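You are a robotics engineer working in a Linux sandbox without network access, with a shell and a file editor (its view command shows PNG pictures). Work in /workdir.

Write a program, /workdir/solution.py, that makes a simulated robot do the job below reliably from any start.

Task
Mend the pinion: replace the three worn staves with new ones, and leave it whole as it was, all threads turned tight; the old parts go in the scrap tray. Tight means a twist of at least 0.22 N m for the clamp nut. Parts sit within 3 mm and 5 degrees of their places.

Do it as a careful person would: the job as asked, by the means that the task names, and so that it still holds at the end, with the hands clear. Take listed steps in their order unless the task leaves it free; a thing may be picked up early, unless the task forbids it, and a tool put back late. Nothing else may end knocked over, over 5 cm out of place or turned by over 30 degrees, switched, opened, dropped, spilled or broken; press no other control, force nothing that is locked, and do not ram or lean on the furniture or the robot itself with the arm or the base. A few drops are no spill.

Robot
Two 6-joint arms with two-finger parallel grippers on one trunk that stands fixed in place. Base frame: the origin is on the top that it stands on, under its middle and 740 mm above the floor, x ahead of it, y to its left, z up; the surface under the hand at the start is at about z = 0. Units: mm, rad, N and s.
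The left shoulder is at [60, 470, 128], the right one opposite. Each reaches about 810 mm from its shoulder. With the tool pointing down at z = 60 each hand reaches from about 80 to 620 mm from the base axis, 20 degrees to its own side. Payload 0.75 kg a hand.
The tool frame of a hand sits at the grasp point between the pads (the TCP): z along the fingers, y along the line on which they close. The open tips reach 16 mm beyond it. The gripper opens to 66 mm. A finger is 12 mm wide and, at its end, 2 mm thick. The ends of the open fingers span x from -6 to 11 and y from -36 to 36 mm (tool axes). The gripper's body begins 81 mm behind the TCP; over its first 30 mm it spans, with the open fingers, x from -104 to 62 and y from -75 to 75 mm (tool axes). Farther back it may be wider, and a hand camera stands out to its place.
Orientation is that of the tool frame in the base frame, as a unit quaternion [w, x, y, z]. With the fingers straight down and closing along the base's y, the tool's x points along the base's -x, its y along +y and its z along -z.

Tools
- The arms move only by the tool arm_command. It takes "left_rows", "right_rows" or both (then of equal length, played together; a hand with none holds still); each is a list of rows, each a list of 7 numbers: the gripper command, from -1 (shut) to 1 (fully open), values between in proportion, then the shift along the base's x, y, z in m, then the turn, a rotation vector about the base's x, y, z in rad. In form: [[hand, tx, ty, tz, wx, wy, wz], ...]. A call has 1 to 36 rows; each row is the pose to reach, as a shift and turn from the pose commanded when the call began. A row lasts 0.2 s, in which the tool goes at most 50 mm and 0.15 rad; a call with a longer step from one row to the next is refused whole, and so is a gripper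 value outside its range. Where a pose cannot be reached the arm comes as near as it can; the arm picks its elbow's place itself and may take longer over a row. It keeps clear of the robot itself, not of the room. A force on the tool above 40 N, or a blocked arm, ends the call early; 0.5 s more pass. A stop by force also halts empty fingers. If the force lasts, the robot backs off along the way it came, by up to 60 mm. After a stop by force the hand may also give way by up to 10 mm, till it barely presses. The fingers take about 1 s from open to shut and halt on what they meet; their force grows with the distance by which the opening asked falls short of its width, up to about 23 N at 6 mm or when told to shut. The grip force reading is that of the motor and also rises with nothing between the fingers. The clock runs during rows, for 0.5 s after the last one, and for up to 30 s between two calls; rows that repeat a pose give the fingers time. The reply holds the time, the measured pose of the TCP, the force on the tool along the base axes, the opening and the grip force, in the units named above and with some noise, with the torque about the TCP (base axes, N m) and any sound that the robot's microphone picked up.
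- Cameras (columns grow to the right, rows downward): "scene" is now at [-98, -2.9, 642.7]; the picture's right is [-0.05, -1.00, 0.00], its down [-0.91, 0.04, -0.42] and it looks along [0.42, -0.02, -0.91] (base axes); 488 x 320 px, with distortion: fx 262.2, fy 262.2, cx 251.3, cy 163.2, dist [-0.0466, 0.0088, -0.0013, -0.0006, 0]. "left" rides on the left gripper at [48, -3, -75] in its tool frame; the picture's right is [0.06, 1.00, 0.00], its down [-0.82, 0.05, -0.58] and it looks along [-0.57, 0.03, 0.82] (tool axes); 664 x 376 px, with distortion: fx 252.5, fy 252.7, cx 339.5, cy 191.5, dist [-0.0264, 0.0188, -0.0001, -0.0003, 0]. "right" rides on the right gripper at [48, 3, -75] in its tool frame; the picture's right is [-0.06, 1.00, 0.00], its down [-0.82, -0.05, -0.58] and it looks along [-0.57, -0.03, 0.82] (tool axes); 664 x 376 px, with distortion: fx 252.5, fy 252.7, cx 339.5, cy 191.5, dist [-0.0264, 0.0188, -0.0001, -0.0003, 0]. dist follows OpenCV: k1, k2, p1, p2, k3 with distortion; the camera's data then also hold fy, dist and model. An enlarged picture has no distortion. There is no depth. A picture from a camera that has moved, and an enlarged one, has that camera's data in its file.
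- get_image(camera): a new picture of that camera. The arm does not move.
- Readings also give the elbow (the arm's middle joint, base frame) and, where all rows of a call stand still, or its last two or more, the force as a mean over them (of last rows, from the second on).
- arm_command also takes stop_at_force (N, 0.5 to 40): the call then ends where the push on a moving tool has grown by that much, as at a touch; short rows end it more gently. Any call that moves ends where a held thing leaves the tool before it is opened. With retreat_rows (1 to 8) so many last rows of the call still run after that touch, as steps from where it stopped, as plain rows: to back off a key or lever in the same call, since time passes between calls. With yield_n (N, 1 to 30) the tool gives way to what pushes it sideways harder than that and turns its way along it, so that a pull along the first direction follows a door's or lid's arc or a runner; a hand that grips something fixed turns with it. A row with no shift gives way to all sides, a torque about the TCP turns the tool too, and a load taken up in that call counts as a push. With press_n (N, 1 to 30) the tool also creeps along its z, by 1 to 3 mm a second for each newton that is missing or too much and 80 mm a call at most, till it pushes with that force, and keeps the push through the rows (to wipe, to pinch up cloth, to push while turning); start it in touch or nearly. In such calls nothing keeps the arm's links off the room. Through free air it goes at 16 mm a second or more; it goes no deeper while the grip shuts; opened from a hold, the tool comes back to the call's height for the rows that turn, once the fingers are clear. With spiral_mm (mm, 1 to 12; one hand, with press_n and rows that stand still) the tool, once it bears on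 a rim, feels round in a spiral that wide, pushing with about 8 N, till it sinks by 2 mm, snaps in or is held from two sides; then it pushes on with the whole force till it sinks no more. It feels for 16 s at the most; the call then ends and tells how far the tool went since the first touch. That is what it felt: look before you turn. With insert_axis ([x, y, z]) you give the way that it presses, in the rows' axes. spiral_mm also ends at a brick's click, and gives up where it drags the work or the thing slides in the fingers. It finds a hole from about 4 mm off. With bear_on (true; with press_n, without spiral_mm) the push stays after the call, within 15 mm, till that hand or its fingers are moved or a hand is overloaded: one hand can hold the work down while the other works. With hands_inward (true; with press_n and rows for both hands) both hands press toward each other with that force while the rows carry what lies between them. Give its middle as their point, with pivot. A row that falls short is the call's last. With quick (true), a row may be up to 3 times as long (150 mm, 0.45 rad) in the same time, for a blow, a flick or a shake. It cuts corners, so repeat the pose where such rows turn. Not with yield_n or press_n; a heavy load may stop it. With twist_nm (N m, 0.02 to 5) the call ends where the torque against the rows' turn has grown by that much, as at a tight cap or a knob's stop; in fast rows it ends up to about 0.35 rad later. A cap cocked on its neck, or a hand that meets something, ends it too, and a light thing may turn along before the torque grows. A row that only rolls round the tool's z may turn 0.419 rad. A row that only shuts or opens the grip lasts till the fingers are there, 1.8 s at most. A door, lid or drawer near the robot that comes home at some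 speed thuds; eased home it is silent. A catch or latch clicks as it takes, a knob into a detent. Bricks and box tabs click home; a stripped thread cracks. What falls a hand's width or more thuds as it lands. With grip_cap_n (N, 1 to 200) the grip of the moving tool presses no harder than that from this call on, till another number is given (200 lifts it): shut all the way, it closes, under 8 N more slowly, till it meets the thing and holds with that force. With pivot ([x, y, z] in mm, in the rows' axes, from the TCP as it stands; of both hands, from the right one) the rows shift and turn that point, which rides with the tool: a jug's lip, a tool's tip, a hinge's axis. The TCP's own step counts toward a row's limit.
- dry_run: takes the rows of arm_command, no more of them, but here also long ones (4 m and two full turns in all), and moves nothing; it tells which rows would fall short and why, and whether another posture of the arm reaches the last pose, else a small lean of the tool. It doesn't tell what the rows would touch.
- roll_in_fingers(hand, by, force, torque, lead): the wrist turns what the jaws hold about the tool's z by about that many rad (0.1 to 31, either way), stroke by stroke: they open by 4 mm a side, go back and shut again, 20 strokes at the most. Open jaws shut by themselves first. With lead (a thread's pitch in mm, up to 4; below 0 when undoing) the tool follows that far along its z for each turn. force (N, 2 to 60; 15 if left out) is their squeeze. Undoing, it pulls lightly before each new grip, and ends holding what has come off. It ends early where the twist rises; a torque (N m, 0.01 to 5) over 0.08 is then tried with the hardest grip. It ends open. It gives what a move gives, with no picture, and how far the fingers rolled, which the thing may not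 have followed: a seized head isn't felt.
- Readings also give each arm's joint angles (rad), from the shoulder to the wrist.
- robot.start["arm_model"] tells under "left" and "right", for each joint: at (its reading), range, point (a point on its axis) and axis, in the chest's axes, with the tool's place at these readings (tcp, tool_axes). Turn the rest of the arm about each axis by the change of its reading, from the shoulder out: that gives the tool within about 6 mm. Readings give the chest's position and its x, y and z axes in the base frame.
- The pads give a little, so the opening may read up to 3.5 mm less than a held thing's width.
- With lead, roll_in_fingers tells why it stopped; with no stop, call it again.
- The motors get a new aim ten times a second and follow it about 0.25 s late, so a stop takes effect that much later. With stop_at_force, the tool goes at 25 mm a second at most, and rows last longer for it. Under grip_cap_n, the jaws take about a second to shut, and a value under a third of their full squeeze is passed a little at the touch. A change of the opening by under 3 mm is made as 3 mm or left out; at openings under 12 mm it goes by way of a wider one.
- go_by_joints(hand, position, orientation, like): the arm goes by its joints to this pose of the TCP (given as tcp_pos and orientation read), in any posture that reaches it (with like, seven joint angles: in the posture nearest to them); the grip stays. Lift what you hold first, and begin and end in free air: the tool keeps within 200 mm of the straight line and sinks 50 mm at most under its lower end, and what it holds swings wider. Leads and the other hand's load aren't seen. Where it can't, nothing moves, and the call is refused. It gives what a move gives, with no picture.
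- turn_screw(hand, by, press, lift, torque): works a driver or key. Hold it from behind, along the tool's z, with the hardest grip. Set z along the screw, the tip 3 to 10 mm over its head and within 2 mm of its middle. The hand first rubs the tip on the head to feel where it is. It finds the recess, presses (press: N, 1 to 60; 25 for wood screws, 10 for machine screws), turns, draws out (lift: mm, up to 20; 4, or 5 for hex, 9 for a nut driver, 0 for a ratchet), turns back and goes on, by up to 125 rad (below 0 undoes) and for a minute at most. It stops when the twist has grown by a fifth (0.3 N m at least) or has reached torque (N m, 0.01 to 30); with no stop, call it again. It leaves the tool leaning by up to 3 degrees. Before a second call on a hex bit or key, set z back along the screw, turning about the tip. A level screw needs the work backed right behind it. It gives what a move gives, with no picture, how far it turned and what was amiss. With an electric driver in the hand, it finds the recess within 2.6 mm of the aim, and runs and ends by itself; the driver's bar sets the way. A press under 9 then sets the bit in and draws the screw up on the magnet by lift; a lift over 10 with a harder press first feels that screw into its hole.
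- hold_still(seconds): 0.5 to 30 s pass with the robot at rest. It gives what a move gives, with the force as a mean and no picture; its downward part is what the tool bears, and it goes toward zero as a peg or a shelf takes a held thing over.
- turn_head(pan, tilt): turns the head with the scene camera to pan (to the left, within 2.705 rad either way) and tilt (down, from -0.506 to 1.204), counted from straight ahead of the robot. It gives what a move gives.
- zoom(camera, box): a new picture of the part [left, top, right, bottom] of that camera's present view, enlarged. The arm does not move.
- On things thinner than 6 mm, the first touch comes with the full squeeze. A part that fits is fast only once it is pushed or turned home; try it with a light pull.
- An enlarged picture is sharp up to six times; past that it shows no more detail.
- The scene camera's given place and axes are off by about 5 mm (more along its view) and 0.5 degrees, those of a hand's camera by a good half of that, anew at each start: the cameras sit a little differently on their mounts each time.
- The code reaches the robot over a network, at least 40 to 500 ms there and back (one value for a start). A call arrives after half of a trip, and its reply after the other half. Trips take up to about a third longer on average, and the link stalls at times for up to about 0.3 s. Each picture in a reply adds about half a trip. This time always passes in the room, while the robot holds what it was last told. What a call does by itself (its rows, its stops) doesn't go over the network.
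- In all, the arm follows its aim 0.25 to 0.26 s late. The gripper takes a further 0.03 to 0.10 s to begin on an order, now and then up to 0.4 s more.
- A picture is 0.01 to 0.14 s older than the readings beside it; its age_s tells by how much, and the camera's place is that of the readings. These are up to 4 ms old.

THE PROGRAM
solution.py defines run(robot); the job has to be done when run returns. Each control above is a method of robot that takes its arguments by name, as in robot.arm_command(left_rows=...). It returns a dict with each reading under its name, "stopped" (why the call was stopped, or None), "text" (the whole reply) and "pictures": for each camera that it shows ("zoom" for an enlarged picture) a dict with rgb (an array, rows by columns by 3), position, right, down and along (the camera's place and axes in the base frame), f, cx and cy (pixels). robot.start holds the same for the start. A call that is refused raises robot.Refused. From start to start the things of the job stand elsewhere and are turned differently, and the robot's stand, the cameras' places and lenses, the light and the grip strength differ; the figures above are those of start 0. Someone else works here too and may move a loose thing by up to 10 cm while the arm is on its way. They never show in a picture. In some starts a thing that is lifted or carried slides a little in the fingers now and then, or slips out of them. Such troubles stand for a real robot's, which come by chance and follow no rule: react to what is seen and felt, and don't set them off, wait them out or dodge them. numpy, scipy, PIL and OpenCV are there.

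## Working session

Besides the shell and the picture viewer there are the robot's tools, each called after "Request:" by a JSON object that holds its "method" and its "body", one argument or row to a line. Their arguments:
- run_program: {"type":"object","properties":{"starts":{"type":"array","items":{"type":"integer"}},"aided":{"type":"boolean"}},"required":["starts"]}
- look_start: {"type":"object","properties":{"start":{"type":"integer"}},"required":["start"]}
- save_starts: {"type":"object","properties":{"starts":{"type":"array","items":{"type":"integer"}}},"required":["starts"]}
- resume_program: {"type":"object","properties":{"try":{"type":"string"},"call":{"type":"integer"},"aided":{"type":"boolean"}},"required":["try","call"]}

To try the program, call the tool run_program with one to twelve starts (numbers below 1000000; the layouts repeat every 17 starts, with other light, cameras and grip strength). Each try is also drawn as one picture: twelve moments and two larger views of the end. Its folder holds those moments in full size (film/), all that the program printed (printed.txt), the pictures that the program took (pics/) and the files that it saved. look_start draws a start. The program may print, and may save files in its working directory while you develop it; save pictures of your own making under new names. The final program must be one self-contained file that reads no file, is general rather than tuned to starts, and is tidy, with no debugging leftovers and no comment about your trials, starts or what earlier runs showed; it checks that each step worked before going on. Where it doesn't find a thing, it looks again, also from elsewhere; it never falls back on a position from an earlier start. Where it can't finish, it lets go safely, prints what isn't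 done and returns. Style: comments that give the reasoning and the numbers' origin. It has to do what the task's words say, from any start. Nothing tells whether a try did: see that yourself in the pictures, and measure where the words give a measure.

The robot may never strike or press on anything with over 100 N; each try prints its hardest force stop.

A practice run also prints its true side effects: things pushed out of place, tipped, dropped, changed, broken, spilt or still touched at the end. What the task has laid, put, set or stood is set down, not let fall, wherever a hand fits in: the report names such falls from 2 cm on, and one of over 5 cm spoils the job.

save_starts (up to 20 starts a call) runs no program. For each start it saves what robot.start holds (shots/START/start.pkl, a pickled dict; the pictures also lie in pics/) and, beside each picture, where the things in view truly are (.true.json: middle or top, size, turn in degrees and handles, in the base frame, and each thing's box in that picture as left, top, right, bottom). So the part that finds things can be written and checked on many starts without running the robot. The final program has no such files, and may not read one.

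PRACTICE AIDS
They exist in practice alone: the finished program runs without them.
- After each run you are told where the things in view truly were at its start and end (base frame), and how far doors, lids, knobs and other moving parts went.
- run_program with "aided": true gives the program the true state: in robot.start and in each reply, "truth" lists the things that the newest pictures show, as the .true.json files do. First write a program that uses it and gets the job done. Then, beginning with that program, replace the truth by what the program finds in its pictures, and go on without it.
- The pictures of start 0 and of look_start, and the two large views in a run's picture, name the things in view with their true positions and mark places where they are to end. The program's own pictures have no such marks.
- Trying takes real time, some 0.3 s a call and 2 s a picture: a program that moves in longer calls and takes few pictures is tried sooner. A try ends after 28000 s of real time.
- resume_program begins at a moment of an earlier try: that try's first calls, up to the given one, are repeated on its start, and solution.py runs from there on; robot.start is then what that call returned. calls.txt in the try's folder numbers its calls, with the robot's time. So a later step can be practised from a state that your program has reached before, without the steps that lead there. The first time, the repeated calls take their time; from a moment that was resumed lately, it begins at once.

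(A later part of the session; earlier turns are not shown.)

Request:
{"method": "run_program", "body": {
  "starts": [4,5,6,7,8,9,10,12,13,14,15,16]
}}

```text
start 4: the program ran to its end; ended at 1087 s after 484 calls; force stops 0; side effects: none; picture: runs/027_start4/film.png
truly, at the start (base frame, mm): pale stave middle [245.0, -10.0, 76.0], turned -90.0 degrees; pale stave middle [375.0, 271.0, 54.0], turned -59.0 degrees; pale stave middle [280.0, 75.0, 76.0], turned -90.0 degrees; pale stave middle [407.0, 220.0, 54.0], turned -59.0 degrees; pale stave middle [210.0, 75.0, 76.0], turned -90.0 degrees; pale stave middle [438.0, 168.0, 54.0], turned -59.0 degrees; pale stave middle [210.0, 5.0, 76.0], turned -90.0 degrees; top disc middle [245.0, 40.0, 133.0], turned -90.0 degrees; clamp nut middle [245.0, 40.0, 165.0], turned -90.0 degrees; worn stave middle [280.0, 5.0, 76.0], turned -90.0 degrees; worn stave middle [245.0, 90.0, 76.0], turned -90.0 degrees; worn stave middle [195.0, 40.0, 76.0], turned -90.0 degrees; scrap top [289.0, -172.0, 4.0], turned -59.0 degrees; scrap tray middle [289.0, -172.0, 18.0], turned -59.0 degrees; stave rack middle [407.0, 220.0, 8.0], turned -59.0 degrees; lantern leaflet middle [536.0, -228.0, 133.0], turned -100.0 degrees
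truly, at the end (base frame, mm): pale stave middle [245.0, -10.0, 76.0], turned -90.0 degrees; pale stave middle [281.0, 5.0, 76.0], turned 75.0 degrees; pale stave middle [295.0, 40.0, 76.0], turned -90.0 degrees; pale stave middle [280.0, 76.0, 76.0], turned -90.0 degrees; pale stave middle [195.0, 40.0, 76.0], turned -54.0 degrees; pale stave middle [210.0, 75.0, 76.0], turned -90.0 degrees; pale stave middle [245.0, 90.0, 76.0], turned -138.0 degrees; pale stave middle [210.0, 5.0, 76.0], turned -90.0 degrees; top disc middle [245.0, 40.0, 133.0], turned -91.0 degrees; clamp nut middle [245.0, 40.0, 165.0], turned -7.0 degrees; worn stave middle [292.0, -167.0, 14.0], turned 32.0 degrees; worn stave middle [328.0, -232.0, 14.0], turned -59.0 degrees; worn stave middle [269.0, -181.0, 14.0], turned -148.0 degrees; scrap top [294.0, -169.0, 4.0], turned -58.0 degrees; lantern leaflet middle [536.0, -228.0, 133.0], turned -100.0 degrees; stave rack middle [405.0, 222.0, 8.0], turned -58.0 degrees
The pinion is mended.

start 5: the program ran to its end; ended at 1200 s after 475 calls; force stops 0; side effects: none; picture: runs/027_start5/film.png
truly, at the start (base frame, mm): pale stave middle [245.0, -60.0, 76.0], turned -90.0 degrees; pale stave middle [196.0, 331.0, 54.0], turned -111.0 degrees; pale stave middle [280.0, 25.0, 76.0], turned -90.0 degrees; pale stave middle [174.0, 275.0, 54.0], turned -111.0 degrees; pale stave middle [210.0, 25.0, 76.0], turned -90.0 degrees; pale stave middle [152.0, 219.0, 54.0], turned -111.0 degrees; pale stave middle [210.0, -45.0, 76.0], turned -90.0 degrees; top disc middle [245.0, -10.0, 133.0], turned -90.0 degrees; clamp nut middle [245.0, -10.0, 165.0], turned -90.0 degrees; worn stave middle [280.0, -45.0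, 76.0], turned -90.0 degrees; worn stave middle [245.0, 40.0, 76.0], turned -90.0 degrees; worn stave middle [195.0, -10.0, 76.0], turned -90.0 degrees; scrap top [300.0, -205.0, 4.0], turned -105.0 degrees; scrap tray middle [300.0, -205.0, 18.0], turned -105.0 degrees; stave rack middle [174.0, 275.0, 8.0], turned -111.0 degrees; lantern leaflet middle [544.0, -191.0, 133.0], turned -91.0 degrees
truly, at the end (base frame, mm): pale stave middle [245.0, -60.0, 76.0], turned -90.0 degrees; pale stave middle [280.0, -45.0, 76.0], turned 30.0 degrees; pale stave middle [295.0, -10.0, 76.0], turned -90.0 degrees; pale stave middle [280.0, 25.0, 76.0], turned -90.0 degrees; pale stave middle [195.0, -10.0, 76.0], turned -93.0 degrees; pale stave middle [210.0, 25.0, 76.0], turned -90.0 degrees; pale stave middle [245.0, 40.0, 76.0], turned -170.0 degrees; pale stave middle [210.0, -45.0, 76.0], turned -90.0 degrees; top disc middle [245.0, -10.0, 133.0], turned -90.0 degrees; clamp nut middle [245.0, -10.0, 165.0], turned -176.0 degrees; worn stave middle [301.0, -198.0, 25.0], turned 93.0 degrees; worn stave middle [278.0, -270.0, 14.0], turned -104.0 degrees; worn stave middle [273.0, -195.0, 14.0], turned -15.0 degrees; scrap top [300.0, -204.0, 4.0], turned -105.0 degrees; stave rack middle [174.0, 275.0, 8.0], turned -111.0 degrees; scrap tray middle [300.0, -204.0, 18.0], turned -105.0 degrees
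The pinion is mended.

start 6: the program ran to its end; ended at 1255 s after 496 calls; force stops 0; side effects: none; picture: runs/027_start6/film.png
truly, at the start (base frame, mm): pale stave middle [114.0, 330.0, 54.0], turned -68.0 degrees; pale stave middle [230.0, 75.0, 76.0], turned -90.0 degrees; pale stave middle [137.0, 274.0, 54.0], turned -68.0 degrees; pale stave middle [160.0, 75.0, 76.0], turned -90.0 degrees; pale stave middle [160.0, 219.0, 54.0], turned -68.0 degrees; pale stave middle [160.0, 5.0, 76.0], turned -90.0 degrees; top disc middle [195.0, 40.0, 133.0], turned -90.0 degrees; clamp nut middle [195.0, 40.0, 165.0], turned -90.0 degrees; worn stave middle [230.0, 5.0, 76.0], turned -90.0 degrees; worn stave middle [145.0, 40.0, 76.0], turned -90.0 degrees; scrap top [213.0, -235.0, 4.0], turned -75.0 degrees; stave rack middle [137.0, 274.0, 8.0], turned -68.0 degrees; scrap tray middle [213.0, -235.0, 18.0], turned -75.0 degrees; lantern leaflet middle [453.0, -101.0, 133.0], turned -91.0 degrees
truly, at the end (base frame, mm): pale stave middle [195.0, -10.0, 76.0], turned -90.0 degrees; pale stave middle [230.0, 4.0, 76.0], turned -90.0 degrees; pale stave middle [245.0, 40.0, 76.0], turned -90.0 degrees; pale stave middle [230.0, 75.0, 76.0], turned -90.0 degrees; pale stave middle [145.0, 40.0, 76.0], turned -43.0 degrees; pale stave middle [160.0, 75.0, 76.0], turned -90.0 degrees; pale stave middle [195.0, 90.0, 76.0], turned -132.0 degrees; pale stave middle [160.0, 5.0, 76.0], turned -90.0 degrees; top disc middle [195.0, 40.0, 133.0], turned -90.0 degrees; clamp nut middle [195.0, 40.0, 165.0], turned -26.0 degrees; worn stave middle [208.0, -229.0, 14.0], turned 106.0 degrees; worn stave middle [223.0, -271.0, 14.0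], turned -75.0 degrees; worn stave middle [193.0, -188.0, 14.0], turned -74.0 degrees; scrap top [217.0, -233.0, 4.0], turned -75.0 degrees; scrap tray middle [217.0, -233.0, 18.0], turned -75.0 degrees; stave rack middle [136.0, 275.0, 8.0], turned -68.0 degrees
The pinion is mended.

start 7: the program ran to its end; ended at 1165 s after 519 calls; force stops 0; side effects: none; picture: runs/027_start7/film.png
truly, at the start (base frame, mm): pale stave middle [122.0, 299.0, 54.0], turned -55.0 degrees; pale stave middle [230.0, 75.0, 76.0], turned -90.0 degrees; pale stave middle [157.0, 250.0, 54.0], turned -55.0 degrees; pale stave middle [160.0, 75.0, 76.0], turned -90.0 degrees; pale stave middle [191.0, 201.0, 54.0], turned -55.0 degrees; pale stave middle [160.0, 5.0, 76.0], turned -90.0 degrees; top disc middle [195.0, 40.0, 133.0], turned -90.0 degrees; clamp nut middle [195.0, 40.0, 165.0], turned -90.0 degrees; worn stave middle [230.0, 5.0, 76.0], turned -90.0 degrees; worn stave middle [145.0, 40.0, 76.0], turned -90.0 degrees; scrap top [253.0, -251.0, 4.0], turned -74.0 degrees; stave rack middle [157.0, 250.0, 8.0], turned -55.0 degrees; scrap tray middle [253.0, -251.0, 18.0], turned -74.0 degrees; lantern leaflet middle [474.0, -215.0, 133.0], turned -94.0 degrees
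truly, at the end (base frame, mm): pale stave middle [195.0, -10.0, 76.0], turned -90.0 degrees; pale stave middle [230.0, 5.0, 76.0], turned 110.0 degrees; pale stave middle [245.0, 40.0, 76.0], turned -90.0 degrees; pale stave middle [230.0, 75.0, 76.0], turned -90.0 degrees; pale stave middle [145.0, 40.0, 76.0], turned -30.0 degrees; pale stave middle [160.0, 75.0, 76.0], turned -90.0 degrees; pale stave middle [195.0, 90.0, 76.0], turned -122.0 degrees; pale stave middle [160.0, 5.0, 76.0], turned -90.0 degrees; top disc middle [195.0, 40.0, 133.0], turned -90.0 degrees; clamp nut middle [195.0, 40.0, 165.0], turned -9.0 degrees; worn stave middle [251.0, -246.0, 14.0], turned 107.0 degrees; worn stave middle [266.0, -289.0, 14.0], turned 106.0 degrees; worn stave middle [236.0, -204.0, 14.0], turned -74.0 degrees; scrap top [255.0, -250.0, 4.0], turned -74.0 degrees; scrap tray middle [255.0, -250.0, 18.0], turned -74.0 degrees; lantern leaflet middle [474.0, -215.0, 133.0], turned -94.0 degrees
The pinion is mended.

start 8: the program ran to its end; ended at 1254 s after 493 calls; force stops 0; side effects: none; picture: runs/027_start8/film.png
truly, at the start (base frame, mm): pale stave middle [133.0, 230.0, 54.0], turned -89.0 degrees; pale stave middle [280.0, 75.0, 76.0], turned -90.0 degrees; pale stave middle [134.0, 170.0, 54.0], turned -89.0 degrees; pale stave middle [210.0, 75.0, 76.0], turned -90.0 degrees; pale stave middle [135.0, 110.0, 54.0], turned -89.0 degrees; pale stave middle [210.0, 5.0, 76.0], turned -90.0 degrees; top disc middle [245.0, 40.0, 133.0], turned -90.0 degrees; clamp nut middle [245.0, 40.0, 165.0], turned -90.0 degrees; worn stave middle [280.0, 5.0, 76.0], turned -90.0 degrees; worn stave middle [245.0, 90.0, 76.0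], turned -90.0 degrees; worn stave middle [195.0, 40.0, 76.0], turned -90.0 degrees; scrap top [221.0, -259.0, 4.0], turned -113.0 degrees; stave rack middle [134.0, 170.0, 8.0], turned -89.0 degrees; scrap tray middle [221.0, -259.0, 18.0], turned -113.0 degrees
truly, at the end (base frame, mm): pale stave middle [245.0, -10.0, 76.0], turned -90.0 degrees; pale stave middle [280.0, 4.0, 76.0], turned 82.0 degrees; pale stave middle [295.0, 40.0, 76.0], turned -90.0 degrees; pale stave middle [280.0, 75.0, 76.0], turned -90.0 degrees; pale stave middle [195.0, 40.0, 76.0], turned -51.0 degrees; pale stave middle [210.0, 75.0, 76.0], turned -90.0 degrees; pale stave middle [245.0, 90.0, 76.0], turned -139.0 degrees; pale stave middle [210.0, 5.0, 76.0], turned -90.0 degrees; top disc middle [245.0, 40.0, 133.0], turned -90.0 degrees; clamp nut middle [245.0, 40.0, 165.0], turned -5.0 degrees; worn stave middle [224.0, -254.0, 14.0], turned 157.0 degrees; worn stave middle [251.0, -281.0, 14.0], turned -24.0 degrees; worn stave middle [196.0, -246.0, 14.0], turned -23.0 degrees; scrap top [225.0, -252.0, 4.0], turned -113.0 degrees; scrap tray middle [225.0, -252.0, 18.0], turned -113.0 degrees; lantern leaflet middle [533.0, -158.0, 133.0], turned -80.0 degrees
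The pinion is mended.

start 9: the program ran to its end; ended at 1120 s after 521 calls; force stops 0; side effects: none; picture: runs/027_start9/film.png
truly, at the start (base frame, mm): pale stave middle [295.0, -60.0, 76.0], turned -90.0 degrees; pale stave middle [228.0, 289.0, 54.0], turned -114.0 degrees; pale stave middle [330.0, 25.0, 76.0], turned -90.0 degrees; pale stave middle [204.0, 234.0, 54.0], turned -114.0 degrees; pale stave middle [260.0, 25.0, 76.0], turned -90.0 degrees; pale stave middle [179.0, 179.0, 54.0], turned -114.0 degrees; pale stave middle [260.0, -45.0, 76.0], turned -90.0 degrees; top disc middle [295.0, -10.0, 133.0], turned -90.0 degrees; clamp nut middle [295.0, -10.0, 165.0], turned -90.0 degrees; worn stave middle [330.0, -45.0, 76.0], turned -90.0 degrees; worn stave middle [295.0, 40.0, 76.0], turned -90.0 degrees; worn stave middle [245.0, -10.0, 76.0], turned -90.0 degrees; scrap top [257.0, -291.0, 4.0], turned -88.0 degrees; stave rack middle [204.0, 234.0, 8.0], turned -114.0 degrees; scrap tray middle [257.0, -291.0, 18.0], turned -88.0 degrees; lantern leaflet middle [582.0, -183.0, 133.0], turned -88.0 degrees
truly, at the end (base frame, mm): pale stave middle [295.0, -60.0, 76.0], turned -90.0 degrees; pale stave middle [330.0, -46.0, 76.0], turned 51.0 degrees; pale stave middle [330.0, 25.0, 76.0], turned -90.0 degrees; pale stave middle [245.0, -10.0, 76.0], turned -101.0 degrees; pale stave middle [260.0, 25.0, 76.0], turned -90.0 degrees; pale stave middle [295.0, 40.0, 76.0], turned -176.0 degrees; pale stave middle [260.0, -45.0, 76.0], turned -90.0 degrees; top disc middle [295.0, -10.0, 133.0], turned -90.0 degrees; clamp nut middle [295.0, -10.0, 165.0], turned 54.0 degrees; worn stave middle [258.0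, -287.0, 14.0], turned 93.0 degrees; worn stave middle [260.0, -330.0, 14.0], turned -87.0 degrees; worn stave middle [254.0, -241.0, 14.0], turned -87.0 degrees; scrap top [261.0, -290.0, 4.0], turned -87.0 degrees; scrap tray middle [261.0, -290.0, 18.0], turned -87.0 degrees; stave rack middle [203.0, 234.0, 8.0], turned -114.0 degrees; lantern leaflet middle [582.0, -183.0, 133.0], turned -88.0 degrees
The pinion is mended.

start 10: the program ran to its end; ended at 1158 s after 492 calls; force stops 0; side effects: none; picture: runs/027_start10/film.png
truly, at the start (base frame, mm): pale stave middle [291.0, 316.0, 54.0], turned -103.0 degrees; pale stave middle [230.0, 75.0, 76.0], turned -90.0 degrees; pale stave middle [277.0, 257.0, 54.0], turned -103.0 degrees; pale stave middle [160.0, 75.0, 76.0], turned -90.0 degrees; pale stave middle [264.0, 199.0, 54.0], turned -103.0 degrees; pale stave middle [160.0, 5.0, 76.0], turned -90.0 degrees; top disc middle [195.0, 40.0, 133.0], turned -90.0 degrees; clamp nut middle [195.0, 40.0, 165.0], turned -90.0 degrees; worn stave middle [145.0, 40.0, 76.0], turned -90.0 degrees; scrap top [197.0, -220.0, 4.0], turned -103.0 degrees; stave rack middle [277.0, 257.0, 8.0], turned -103.0 degrees; lantern leaflet middle [501.0, -204.0, 133.0], turned -92.0 degrees; scrap tray middle [197.0, -220.0, 18.0], turned -103.0 degrees
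truly, at the end (base frame, mm): pale stave middle [195.0, -10.0, 76.0], turned -90.0 degrees; pale stave middle [230.0, 5.0, 76.0], turned 28.0 degrees; pale stave middle [245.0, 40.0, 76.0], turned -90.0 degrees; pale stave middle [230.0, 75.0, 76.0], turned -90.0 degrees; pale stave middle [145.0, 40.0, 76.0], turned -99.0 degrees; pale stave middle [160.0, 75.0, 76.0], turned -90.0 degrees; pale stave middle [195.0, 90.0, 76.0], turned -179.0 degrees; pale stave middle [160.0, 5.0, 76.0], turned -90.0 degrees; top disc middle [195.0, 40.0, 133.0], turned -90.0 degrees; clamp nut middle [195.0, 40.0, 165.0], turned -11.0 degrees; worn stave middle [193.0, -214.0, 14.0], turned 78.0 degrees; worn stave middle [185.0, -257.0, 14.0], turned -102.0 degrees; worn stave middle [208.0, -172.0, 14.0], turned -102.0 degrees; scrap top [201.0, -219.0, 4.0], turned -102.0 degrees; stave rack middle [277.0, 257.0, 8.0], turned -103.0 degrees; lantern leaflet middle [501.0, -204.0, 133.0], turned -92.0 degrees
The pinion is mended.

start 12: the program ran to its end; ended at 1201 s after 575 calls; force stops 0; side effects: none; picture: runs/027_start12/film.png
truly, at the start (base frame, mm): pale stave middle [295.0, -10.0, 76.0], turned -90.0 degrees; pale stave middle [224.0, 347.0, 54.0], turned -81.0 degrees; pale stave middle [330.0, 75.0, 76.0], turned -90.0 degrees; pale stave middle [233.0, 288.0, 54.0], turned -81.0 degrees; pale stave middle [260.0, 75.0, 76.0], turned -90.0 degrees; pale stave middle [242.0, 229.0, 54.0], turned -81.0 degrees; pale stave middle [260.0, 5.0, 76.0], turned -90.0 degrees; top disc middle [295.0, 40.0, 133.0], turned -90.0 degrees; clamp nut middle [295.0, 40.0, 165.0], turned -90.0 degrees; worn stave middle [330.0, 5.0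, 76.0], turned -90.0 degrees; worn stave middle [295.0, 90.0, 76.0], turned -90.0 degrees; worn stave middle [245.0, 40.0, 76.0], turned -90.0 degrees; scrap top [275.0, -242.0, 4.0], turned -61.0 degrees; stave rack middle [233.0, 288.0, 8.0], turned -81.0 degrees; scrap tray middle [275.0, -242.0, 18.0], turned -61.0 degrees; lantern leaflet middle [551.0, -229.0, 133.0], turned -90.0 degrees
truly, at the end (base frame, mm): pale stave middle [295.0, -10.0, 76.0], turned -90.0 degrees; pale stave middle [331.0, 5.0, 76.0], turned 56.0 degrees; pale stave middle [345.0, 40.0, 76.0], turned -90.0 degrees; pale stave middle [330.0, 75.0, 76.0], turned -90.0 degrees; pale stave middle [245.0, 39.0, 76.0], turned -75.0 degrees; pale stave middle [260.0, 75.0, 76.0], turned -90.0 degrees; pale stave middle [295.0, 90.0, 76.0], turned -161.0 degrees; pale stave middle [260.0, 5.0, 76.0], turned -90.0 degrees; top disc middle [295.0, 40.0, 133.0], turned -90.0 degrees; clamp nut middle [295.0, 40.0, 165.0], turned -4.0 degrees; worn stave middle [275.0, -235.0, 14.0], turned 29.0 degrees; worn stave middle [302.0, -216.0, 14.0], turned -151.0 degrees; worn stave middle [247.0, -248.0, 14.0], turned -151.0 degrees; scrap top [275.0, -242.0, 4.0], turned -61.0 degrees; stave rack middle [233.0, 288.0, 8.0], turned -81.0 degrees; scrap tray middle [275.0, -242.0, 18.0], turned -61.0 degrees
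The pinion is mended.

start 13: the program ran to its end; ended at 1142 s after 467 calls; force stops 0; side effects: none; picture: runs/027_start13/film.png
truly, at the start (base frame, mm): pale stave middle [384.0, 325.0, 54.0], turned -118.0 degrees; pale stave middle [355.0, 272.0, 54.0], turned -118.0 degrees; pale stave middle [160.0, 75.0, 76.0], turned -90.0 degrees; pale stave middle [326.0, 219.0, 54.0], turned -118.0 degrees; pale stave middle [160.0, 5.0, 76.0], turned -90.0 degrees; top disc middle [195.0, 40.0, 133.0], turned -90.0 degrees; clamp nut middle [195.0, 40.0, 165.0], turned -90.0 degrees; worn stave middle [145.0, 40.0, 76.0], turned -90.0 degrees; scrap top [265.0, -191.0, 4.0], turned -59.0 degrees; stave rack middle [355.0, 272.0, 8.0], turned -118.0 degrees; scrap tray middle [265.0, -191.0, 18.0], turned -59.0 degrees; lantern leaflet middle [482.0, -146.0, 133.0], turned -91.0 degrees
truly, at the end (base frame, mm): pale stave middle [195.0, -10.0, 76.0], turned -90.0 degrees; pale stave middle [230.0, 5.0, 76.0], turned 7.0 degrees; pale stave middle [245.0, 40.0, 76.0], turned -90.0 degrees; pale stave middle [230.0, 75.0, 76.0], turned -90.0 degrees; pale stave middle [145.0, 40.0, 76.0], turned -120.0 degrees; pale stave middle [160.0, 75.0, 76.0], turned -90.0 degrees; pale stave middle [195.0, 90.0, 76.0], turned 161.0 degrees; pale stave middle [160.0, 5.0, 76.0], turned -90.0 degrees; top disc middle [195.0, 40.0, 133.0], turned -90.0 degrees; clamp nut middle [195.0, 40.0, 165.0], turned -9.0 degrees; worn stave middle [264.0, -183.0, 14.0], turned 31.0 degrees; worn stave middle [294.0, -170.0, 14.0], turned 32.0 degrees; worn stave middle [239.0, -200.0, 14.0], turned -148.0 degrees; scrap top [267.0, -192.0, 4.0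], turned -59.0 degrees; stave rack middle [354.0, 274.0, 8.0], turned -119.0 degrees; scrap tray middle [267.0, -192.0, 18.0], turned -59.0 degrees
The pinion is mended.

start 14: the program ran to its end; ended at 1244 s after 486 calls; force stops 0; side effects: none; picture: runs/027_start14/film.png
truly, at the start (base frame, mm): pale stave middle [295.0, -10.0, 76.0], turned -90.0 degrees; pale stave middle [217.0, 276.0, 54.0], turned -98.0 degrees; pale stave middle [330.0, 75.0, 76.0], turned -90.0 degrees; pale stave middle [209.0, 216.0, 54.0], turned -98.0 degrees; pale stave middle [260.0, 75.0, 76.0], turned -90.0 degrees; pale stave middle [200.0, 157.0, 54.0], turned -98.0 degrees; pale stave middle [260.0, 5.0, 76.0], turned -90.0 degrees; top disc middle [295.0, 40.0, 133.0], turned -90.0 degrees; clamp nut middle [295.0, 40.0, 165.0], turned -90.0 degrees; worn stave middle [295.0, 90.0, 76.0], turned -90.0 degrees; worn stave middle [245.0, 40.0, 76.0], turned -90.0 degrees; scrap top [266.0, -213.0, 4.0], turned -80.0 degrees; stave rack middle [209.0, 216.0, 8.0], turned -98.0 degrees; scrap tray middle [266.0, -213.0, 18.0], turned -80.0 degrees
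truly, at the end (base frame, mm): pale stave middle [295.0, -10.0, 76.0], turned -90.0 degrees; pale stave middle [330.0, 5.0, 76.0], turned 45.0 degrees; pale stave middle [345.0, 40.0, 76.0], turned -90.0 degrees; pale stave middle [330.0, 75.0, 76.0], turned -90.0 degrees; pale stave middle [245.0, 40.0, 76.0], turned -78.0 degrees; pale stave middle [260.0, 75.0, 76.0], turned -90.0 degrees; pale stave middle [295.0, 89.0, 76.0], turned -165.0 degrees; pale stave middle [260.0, 5.0, 76.0], turned -90.0 degrees; top disc middle [295.0, 40.0, 133.0], turned -90.0 degrees; clamp nut middle [295.0, 40.0, 165.0], turned -18.0 degrees; worn stave middle [270.0, -208.0, 14.0], turned 100.0 degrees; worn stave middle [271.0, -253.0, 14.0], turned -81.0 degrees; worn stave middle [258.0, -164.0, 14.0], turned -80.0 degrees; scrap top [272.0, -210.0, 4.0], turned -80.0 degrees; scrap tray middle [272.0, -210.0, 18.0], turned -80.0 degrees; stave rack middle [209.0, 217.0, 8.0], turned -98.0 degrees
The pinion is mended.

start 15: the program ran to its end; ended at 1393 s after 519 calls; force stops 0; side effects: none; picture: runs/027_start15/film.png
truly, at the start (base frame, mm): pale stave middle [79.0, 238.0, 54.0], turned -85.0 degrees; pale stave middle [230.0, 75.0, 76.0], turned -90.0 degrees; pale stave middle [85.0, 178.0, 54.0], turned -85.0 degrees; pale stave middle [160.0, 75.0, 76.0], turned -90.0 degrees; pale stave middle [90.0, 118.0, 54.0], turned -85.0 degrees; pale stave middle [160.0, 5.0, 76.0], turned -90.0 degrees; top disc middle [195.0, 40.0, 133.0], turned -90.0 degrees; clamp nut middle [195.0, 40.0, 165.0], turned -90.0 degrees; worn stave middle [230.0, 5.0, 76.0], turned -90.0 degrees; worn stave middle [145.0, 40.0, 76.0], turned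 -90.0 degrees; scrap top [184.0, -151.0, 4.0], turned -61.0 degrees; stave rack middle [85.0, 178.0, 8.0], turned -85.0 degrees; lantern leaflet middle [443.0, -132.0, 133.0], turned -85.0 degrees
truly, at the end (base frame, mm): pale stave middle [195.0, -10.0, 76.0], turned -90.0 degrees; pale stave middle [230.0, 4.0, 76.0], turned 93.0 degrees; pale stave middle [245.0, 40.0, 76.0], turned -90.0 degrees; pale stave middle [230.0, 75.0, 76.0], turned -90.0 degrees; pale stave middle [145.0, 40.0, 76.0], turned -41.0 degrees; pale stave middle [160.0, 75.0, 76.0], turned -90.0 degrees; pale stave middle [195.0, 90.0, 76.0], turned -133.0 degrees; pale stave middle [160.0, 5.0, 76.0], turned -90.0 degrees; top disc middle [195.0, 40.0, 133.0], turned -90.0 degrees; clamp nut middle [195.0, 40.0, 165.0], turned -9.0 degrees; worn stave middle [164.0, -86.0, 14.0], turned 111.0 degrees; worn stave middle [206.0, -191.0, 14.0], turned -61.0 degrees; worn stave middle [169.0, -173.0, 24.0], turned 25.0 degrees; scrap top [185.0, -151.0, 4.0], turned -61.0 degrees; lantern leaflet middle [443.0, -132.0, 133.0], turned -85.0 degrees; scrap tray middle [185.0, -151.0, 18.0], turned -61.0 degrees
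The pinion is mended.

start 16: the program ran to its end; ended at 787 s after 309 calls; force stops 0; side effects: lp stave1 is still touched; picture: runs/027_start16/film.png
truly, at the start (base frame, mm): pale stave middle [295.0, -110.0, 76.0], turned -90.0 degrees; pale stave middle [181.0, 290.0, 54.0], turned -80.0 degrees; pale stave middle [330.0, -25.0, 76.0], turned -90.0 degrees; pale stave middle [191.0, 230.0, 54.0], turned -80.0 degrees; pale stave middle [260.0, -25.0, 76.0], turned -90.0 degrees; pale stave middle [202.0, 171.0, 54.0], turned -80.0 degrees; pale stave middle [260.0, -95.0, 76.0], turned -90.0 degrees; top disc middle [295.0, -60.0, 133.0], turned -90.0 degrees; clamp nut middle [295.0, -60.0, 165.0], turned -90.0 degrees; worn stave middle [330.0, -95.0, 76.0], turned -90.0 degrees; worn stave middle [295.0, -10.0, 76.0], turned -90.0 degrees; worn stave middle [245.0, -60.0, 76.0], turned -90.0 degrees; scrap top [227.0, -260.0, 4.0], turned -126.0 degrees; scrap tray middle [227.0, -260.0, 18.0], turned -126.0 degrees; lantern leaflet middle [545.0, -263.0, 133.0], turned -86.0 degrees; stave rack middle [191.0, 230.0, 8.0], turned -80.0 degrees
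truly, at the end (base frame, mm): pale stave middle [295.0, -110.0, 76.0], turned -90.0 degrees; pale stave middle [335.0, -98.0, 91.0], turned 84.0 degrees; pale stave middle [345.0, -60.0, 76.0], turned -90.0 degrees; pale stave middle [330.0, -25.0, 76.0], turned -90.0 degrees; pale stave middle [245.0, -60.0, 76.0], turned -59.0 degrees; pale stave middle [260.0, -25.0, 76.0], turned -90.0 degrees; pale stave middle [295.0, -10.0, 76.0], turned -145.0 degrees; pale stave middle [260.0, -95.0, 76.0], turned -90.0 degrees; top disc middle [75.0, -163.0, 19.0], turned -67.0 degrees; clamp nut middle [365.0, -370.0, 13.0], turned -103.0 degrees; worn stave middle [227.0, -257.0, 14.0], turned 144.0 degrees; worn stave middle [254.0, -272.0, 14.0], turned 144.0 degrees; worn stave middle [203.0, -237.0, 14.0], turned -36.0 degrees; scrap top [231.0, -254.0, 4.0], turned -126.0 degrees; scrap tray middle [231.0, -254.0, 18.0], turned -126.0 degrees; lantern leaflet middle [545.0, -263.0, 133.0], turned -86.0 degrees
Not finished: the new staves are not all in, nor what comes after it (the new stave does not go into its hole).
```

```bash
cd /workdir; grep "!!\|STOPPED\|TEXT" runs/027_start*/say.txt | sed 's/runs.027_//; s/.say.txt//' | cut -c1-200
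```

```text
start10:[287 754s] !! Mishap the top disc does not sit as it did disc_on<attempt
start12:[183 454s] !! Mishap something is in the way of the right hand lower<_g
start12:[192 472s] !! Mishap something is in the way of the right hand lower<_g
start12:[317 774s] STOPPED arm_command stopped in row 5 (left hand): the held thing left the tool; the commanded pose is now the measured one
start12:[317 774s] TEXT arm_command ['stopped in row 5 (left hand): the held thing left the tool; the commanded pose is now the measured one']
start12:[317 774s] !! Mishap the left arm was stopped: stopped in row 5 (left hand): the held thing left the tool; the commanded pose is now the measured one play<follow
start14:[158 460s] !! Mishap something is in the way of the right hand lower<_g
start15:[121 375s] STOPPED arm_command stopped in row 6 (left hand): the held thing left the tool; the commanded pose is now the measured one
start15:[121 375s] TEXT arm_command ['stopped in row 6 (left hand): the held thing left the tool; the commanded pose is now the measured one']
start15:[121 375s] !! Mishap the left arm was stopped: stopped in row 6 (left hand): the held thing left the tool; the commanded pose is now the measured one play<follow
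start15:[136 415s] STOPPED arm_command stopped in row 7 (left hand): the held thing left the tool; the commanded pose is now the measured one
start15:[136 415s] TEXT arm_command ['stopped in row 7 (left hand): the held thing left the tool; the commanded pose is now the measured one']
start15:[136 415s] !! Mishap the left arm was stopped: stopped in row 7 (left hand): the held thing left the tool; the commanded pose is now the measured one play<follow
start15:[151 456s] STOPPED arm_command stopped in row 6 (left hand): the held thing left the tool; the commanded pose is now the measured one
start15:[151 456s] TEXT arm_command ['stopped in row 6 (left hand): the held thing left the tool; the commanded pose is now the measured one']
start15:[151 456s] !! Mishap the left arm was stopped: stopped in row 6 (left hand): the held thing left the tool; the commanded pose is now the measured one play<follow
start16:[243 630s] !! Mishap the new stave does not go into its hole renew<attempt
start16:[278 713s] !! Mishap the new stave does not go into its hole renew<attempt
start16:[289 739s] !! Mishap the new stave does not go into its hole renew<attempt
start16:[298 761s] !! Mishap the new stave does not go into its hole renew<attempt
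start16:[309 787s] !! Mishap the new stave does not go into its hole renew<attempt
start4:[160 414s] !! Mishap something is in the way of the right hand lower<_g
start7:[160 422s] !! Mishap something is in the way of the right hand lower<_g
start7:[166 433s] !! Mishap something is in the way of the right hand lower<_g
start7:[174 449s] !! Mishap something is in the way of the right hand lower<_g
```

```bash
cd /workdir; awk '/== renew 7/,0' runs/027_start16/say.txt | cut -c1-180 | head -70
```

```text
[258 659s] == renew 7 real 555
[258 659s] CHECKPOINT renew7
[258 659s] GRIP left [331.26 -97.38  28.  ] [-28.22 -22.92]
[259 665s]   l.travel (1) look_down pos [162.6 299.7 195.1] lag [-0.5 -0.1 -0.1] w 25.40 tz 0.00 
[260 665s] FIT take_new<renew [186.19 289.36   6.87] moved [ 5.61 -3.73  0.87] [0.04 0.1  0.  ] share 0.81 n 88
[260 665s] GRIP left [186.19 289.36   6.87] [165.02 -22.92]
[261 669s]   l.travel (1) take pos [194.1 287.6 127.4] lag [ 1.8 -0.1  0.6] w 25.40 tz -0.02 
[262 669s] FIT take<take_new [184.41 289.94   8.26] moved [-1.78  0.58  1.39] [-0.01  0.84  0.  ] share 0.73 n 76
[264 674s]   l.place (2) take pos [191.5 289.1 125.2] lag [-0.1  0.3 -0. ] w 25.40 tz 0.08 
[265 677s]   l.lower (1) take pos [191.3 288.7  93.4] lag [-0.4  0.4  0.1] w 25.40 tz 0.09 
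[266 678s]   l.fingers 0 (1) seize pos [191.2 288.3  93.6] lag [-0.5 -0.1  0.3] w 18.40 tz 0.03 
[267 682s]   l.lift 25.00 (1) take pos [191.5 287.9 118.8] lag [-0.2 -0.4  0.5] w 18.40 tz 0.00 
[269 693s]   l.travel (2) renew pos [324.  -94.5 150.1] lag [-2.2  0.   3.7] w 18.40 tz -0.01 
[270 693s] FIT see_held<_g [2.69 0.04 9.7 ] moved [-0.81  0.04  1.7 ] [ 0.14 -0.74  0.06] share 0.87 n 83
[270 693s] HELD [-28.64  -0.16  82.56] [-0.25 22.91  0.  ]
[270 693s] FIT see_cage<renew [296.44 -62.9    0.26] moved [ 0.28 -1.13  0.26] [ 0.06 -0.04 -0.28] share 0.82 n 85
[276 706s]   l.place (6) renew pos [327.  -94.1 134.3] lag [0.3 0.7 0.7] w 18.40 tz 0.00 
[277 709s]   l.glide (1) renew pos [328.6 -97.  131.7] lag [ 2.2 -1.2 13.2] w 18.40 tz 0.03 
[278 713s]   l.jiggle (1) renew pos [331.7 -94.  125.2] lag [5.3 1.8 6.7] w 18.40 tz -0.08 
[278 713s] !! Mishap the new stave does not go into its hole renew<attempt
[279 716s]   l.glide (1) come_clear pos [326.7 -95.6 148.4] lag [ 0.3  0.2 -0.1] w 18.40 tz -0.08 
[279 716s] GRIP left [331.26 -97.38  28.  ] [-28.22 -22.92]
[280 720s]   l.travel (1) renew pos [323.3 -96.3 147.3] lag [-3.  -1.8 -0.9] w 18.40 tz 0.01 
[281 720s] FIT see_held<_g [3.63 0.01 7.82] moved [ 0.13  0.01 -0.18] [-0.02 -0.01 -0.01] share 0.85 n 81
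[281 720s] HELD [-28.53  -0.12  82.38] [-0.23 22.92  0.  ]
[281 720s] FIT see_cage<renew [295.9  -62.19   0.11] moved [-0.26 -0.42  0.11] [ 0.39 -0.2  -0.45] share 0.89 n 76
[287 733s]   l.place (6) renew pos [326.5 -93.9 132.9] lag [0.3 0.6 0.4] w 18.40 tz -0.11 
[288 735s]   l.glide (1) renew pos [327.6 -97.2 132.4] lag [ 2.  -1.8 14.5] w 18.40 tz -0.07 
[289 739s]   l.jiggle (1) renew pos [331.5 -94.3 126.7] lag [5.9 1.  8.8] w 18.40 tz -0.08 
[289 739s] !! Mishap the new stave does not go into its hole renew<attempt
[290 742s]   l.glide (1) come_clear pos [319.8 -96.6 153.1] lag [-5.8 -1.2  5.1] w 18.40 tz 0.01 
[290 742s] GRIP left [331.26 -97.38  28.  ] [-28.22 -22.92]
[291 746s]   l.travel (1) renew pos [317.  -97.  152.8] lag [-9.2 -2.6  4.8] w 18.40 tz 0.08 
[292 746s] FIT see_held<_g [ 3.42 -0.01  8.2 ] moved [-0.08 -0.01  0.2 ] [0.18 0.13 0.07] share 0.80 n 76
[292 746s] HELD [-28.43  -0.39  82.65] [-0.42 22.79  0.  ]
[292 746s] FIT see_cage<renew [295.89 -62.71   0.04] moved [-0.26 -0.94  0.04] [-0.04  0.11 -0.36] share 0.86 n 115
[296 754s]   l.place (4) renew pos [325.7 -95.4 132.9] lag [-0.   0.1  0.3] w 18.40 tz -0.04 
[297 757s]   l.glide (1) renew pos [327.7 -96.9 131.9] lag [ 1.8 -1.3 13.7] w 18.40 tz -0.06 
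[298 761s]   l.jiggle (1) renew pos [332.8 -94.9 124.6] lag [7.  0.7 6.4] w 18.40 tz -0.13 
[298 761s] !! Mishap the new stave does not go into its hole renew<attempt
[299 764s]   l.glide (1) come_clear pos [323.9 -95.1 142.9] lag [-2.   0.5 -5.3] w 18.20 tz -0.05 
[299 764s] GRIP left [331.26 -97.38  28.  ] [-28.22 -22.92]
[300 768s]   l.travel (1) renew pos [321.6 -95.4 147.6] lag [-4.7 -1.  -0.6] w 18.20 tz 0.03 
[301 768s] FIT see_held<_g [ 3.75 -0.06  7.4 ] moved [ 0.25 -0.06 -0.6 ] [0.1  0.11 0.04] share 0.85 n 81
[301 768s] HELD [-28.04  -0.61  82.11] [-0.54 22.68  0.  ]
[301 768s] FIT see_cage<renew [296.22 -62.87  -0.14] moved [ 0.06 -1.1  -0.14] [-0.09  0.02 -0.24] share 0.88 n 90
[307 781s]   l.place (6) renew pos [326.9 -95.2 131.8] lag [0.3 0.2 0.1] w 18.20 tz -0.13 
[308 783s]   l.glide (1) renew pos [328.7 -96.9 131.3] lag [ 2.5 -1.2 13.9] w 18.20 tz -0.07 
[309 787s]   l.jiggle (1) renew pos [329.9 -96.6 129.1] lag [ 3.8 -0.9 11.6] w 18.20 tz -0.04 
[309 787s] !! Mishap the new stave does not go into its hole renew<attempt
```

```bash
cd /workdir; w(){ awk -F'[][ ]' -v a=$2 -v b=$3 '$2>=a && $2<=b' runs/027_start$1/say.txt | grep -v CHECKP | cut -c1-165; echo; }; w 7 152 182; w 12 176 200; w 14 152 160; w 4 154 160
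```

```text
[152 399s]   l.travel (1) look_down pos [185.5  53.7 231. ] lag [-0.8 -0.2  1.5] w 65.80 tz -0.02 
[153 399s] FIT see_cage<find_worn [197.95  47.51   0.  ] moved [0.14 0.79 0.  ] [0.16 0.22 0.05] share 0.79 n 748
[153 399s] WORN [2, 4, 7]
[153 399s] == scrap 2 real 313
[154 404s]   l.travel (1) use pos [288.9 398.8 320.8] lag [-1.1 -1.2  0.8] w 65.80 tz 0.03 
[155 404s] OBLONG tray [ 257. -243.    0.] 105.00
[155 404s] GRIP right [197.92  96.72  28.  ] [ 61.22 -11.46]
[157 416s]   r.travel (2) take pos [194.5  92.1 147.4] lag [-1.  -0.2 -1.7] w 25.90 tz -0.03 
[158 416s] FIT take<scrap [197.9   96.31  28.04] moved [-0.02 -0.41  0.04] [ 0.02 -0.28  0.  ] share 0.83 n 93
[159 418s]   r.place (1) take pos [195.4  91.5 145.8] lag [0. 0. 0.] w 25.90 tz -0.02 
[160 422s] !! Mishap something is in the way of the right hand lower<_g
[161 423s]   r.fingers 33.90 (1) come_clear pos [195.4  92.9 119.6] lag [0.3 1.  5.4] w 33.90 tz 0.01 
[162 425s]   r.glide (1) come_clear pos [193.6  90.6 143.7] lag [-1.5 -1.3 -0.4] w 34.00 tz 0.00 
[162 425s] GRIP right [197.92  96.72  28.  ] [ 61.22 -11.46]
[163 428s]   r.travel (1) take pos [194.2  92.  149.6] lag [-1.4 -0.3  0.4] w 25.90 tz -0.08 
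[164 428s] FIT take<scrap [197.74  96.54  27.64] moved [-0.18 -0.18 -0.36] [ 0.02 -0.27 -0.  ] share 0.80 n 90
[165 430s]   r.place (1) take pos [194.4  91.5 145.8] lag [0. 0. 0.] w 25.90 tz 0.02 
[166 433s] !! Mishap something is in the way of the right hand lower<_g
[167 435s]   r.fingers 33.80 (1) come_clear pos [195.4  93.4 120.4] lag [0.5 1.2 6.6] w 33.80 tz 0.00 
[168 437s]   r.glide (1) come_clear pos [194.9  91.6 141.1] lag [-0.  -0.5 -2.7] w 33.80 tz 0.00 
[168 437s] GRIP right [197.92  96.72  28.  ] [ 61.22 -11.46]
[169 440s]   r.travel (1) take pos [195.7  93.1 150.7] lag [0.2 0.8 1.5] w 25.80 tz 0.02 
[170 440s] FIT take<scrap [197.63  96.27  27.61] moved [-0.29 -0.45 -0.39] [ 0.02 -0.26  0.  ] share 0.82 n 92
[173 447s]   r.place (3) take pos [195.3  92.1 145.5] lag [ 0.2  0.1 -0.1] w 25.80 tz 0.03 
[174 449s] !! Mishap something is in the way of the right hand lower<_g
[175 451s]   r.fingers 33.60 (1) come_clear pos [194.4  92.  122. ] lag [-0.4  0.1  8.2] w 33.40 tz -0.04 
[176 453s]   r.glide (1) come_clear pos [193.9  91.5 145.7] lag [-1.  -0.4  1.9] w 33.60 tz -0.05 
[176 453s] GRIP right [197.92  96.72  28.  ] [ 61.22 -11.46]
[177 456s]   r.travel (1) take pos [195.9  91.7 150.3] lag [ 0.4 -0.6  1.2] w 25.60 tz 0.04 
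[178 456s] FIT take<scrap [197.84  96.44  27.47] moved [-0.08 -0.27 -0.53] [ 0.06 -0.28 -0.  ] share 0.83 n 93
[182 464s]   r.place (4) take pos [193.2  91.  149.4] lag [-0.7 -0.4  1.5] w 25.60 tz 0.00 

[176 437s]   l.travel (1) use pos [289.9 400.1 321.9] lag [-0.1  0.1  1.9] w 66.00 tz -0.03 
[177 437s] OBLONG tray [ 275. -237.    0.] 120.00
[177 437s] GRIP right [290.22  92.64  28.  ] [107.45 -17.19]
[178 445s]   r.travel (1) take pos [290.9  87.9 146.1] lag [-1.1  0.7 -2.5] w 26.00 tz -0.03 
[179 445s] FIT take<scrap [290.48  92.87  26.97] moved [ 0.27  0.23 -1.03] [ 0.09 -0.32 -0.  ] share 0.83 n 93
[182 451s]   r.place (3) take pos [292.2  87.1 143.5] lag [ 0.2 -0.1 -0.4] w 26.00 tz -0.01 
[183 454s] !! Mishap something is in the way of the right hand lower<_g
[184 455s]   r.fingers 34.00 (1) come_clear pos [291.5  88.5 121. ] lag [-0.3  1.2  8.4] w 34.00 tz 0.11 
[185 458s]   r.glide (1) come_clear pos [291.4  87.4 141.8] lag [-0.3  0.1 -0.8] w 34.00 tz 0.08 
[185 458s] GRIP right [290.22  92.64  28.  ] [107.45 -17.19]
[186 460s]   r.travel (1) take pos [291.9  85.8 155.3] lag [-0.  -1.4  6.7] w 26.00 tz 0.01 
[187 460s] FIT take<scrap [290.49  92.52  27.86] moved [ 0.27 -0.12 -0.14] [-0.02 -0.33  0.  ] share 0.84 n 94
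[191 469s]   r.place (4) take pos [291.6  86.5 144.1] lag [-0.1 -0.3 -0.6] w 26.00 tz 0.00 
[192 472s] !! Mishap something is in the way of the right hand lower<_g
[193 473s]   r.fingers 34.20 (1) come_clear pos [291.5  88.4 117.4] lag [-0.2  1.3  3.9] w 34.20 tz -0.05 
[194 476s]   r.glide (1) come_clear pos [291.4  87.8 145.4] lag [-0.3  0.7  1.9] w 34.20 tz 0.10 
[194 476s] GRIP right [290.22  92.64  28.  ] [107.45 -17.19]
[195 478s]   r.travel (1) take pos [291.7  87.9 149.2] lag [-0.3  0.7  0.5] w 26.20 tz 0.00 
[196 478s] FIT take<scrap [290.5   92.65  27.6 ] moved [ 0.29  0.01 -0.4 ] [ 0.02 -0.34  0.  ] share 0.84 n 94
[197 481s]   r.place (1) take pos [292.   87.3 145.1] lag [0. 0. 0.] w 26.20 tz -0.01 
[198 484s]   r.lower (1) take pos [291.1  89.2 117.2] lag [-0.6  2.   4. ] w 26.20 tz -0.02 
[199 485s]   r.fingers 0 (1) seize pos [289.   90.3 115.6] lag [-2.7  3.1  2.4] w 18.20 tz 0.01 
[200 488s]   r.lift 25.00 (1) take pos [288.2  88.7 141.7] lag [-3.5  1.5  3.5] w 18.20 tz 0.03 

[152 447s]   r.travel (1) take pos [305.8  87.9 153.1] lag [-1.4 -0.9  4.5] w 26.00 tz 0.04 
[153 447s] FIT take<scrap [305.01  94.35  27.71] moved [-0.49  0.07 -0.29] [-0.08 -0.13 -0.  ] share 0.83 n 93
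[157 457s]   r.place (4) take pos [306.4  89.2 142.4] lag [-0.   0.1 -1.2] w 26.00 tz 0.03 
[158 460s] !! Mishap something is in the way of the right hand lower<_g
[159 462s]   r.fingers 33.80 (1) come_clear pos [305.8  92.3 117.4] lag [-0.7  3.3  4.1] w 34.00 tz -0.01 
[160 465s]   r.glide (1) come_clear pos [305.5  89.1 143.9] lag [-1.   0.1  0.6] w 34.00 tz -0.05 
[160 465s] GRIP right [305.51  94.28  28.  ] [107.17 -17.19]

[154 403s]   r.travel (1) take pos [240.8  78.1 150.1] lag [-0.3 -0.8  0.9] w 25.90 tz 0.00 
[155 403s] FIT take<scrap [236.97  83.09  28.57] moved [-1.69 -0.18  0.57] [-0.03  0.05  0.  ] share 0.87 n 97
[159 411s]   r.place (4) take pos [238.1  78.7 146.6] lag [-0.5 -0.  -0.1] w 25.90 tz 0.03 
[160 414s] !! Mishap something is in the way of the right hand lower<_g
```

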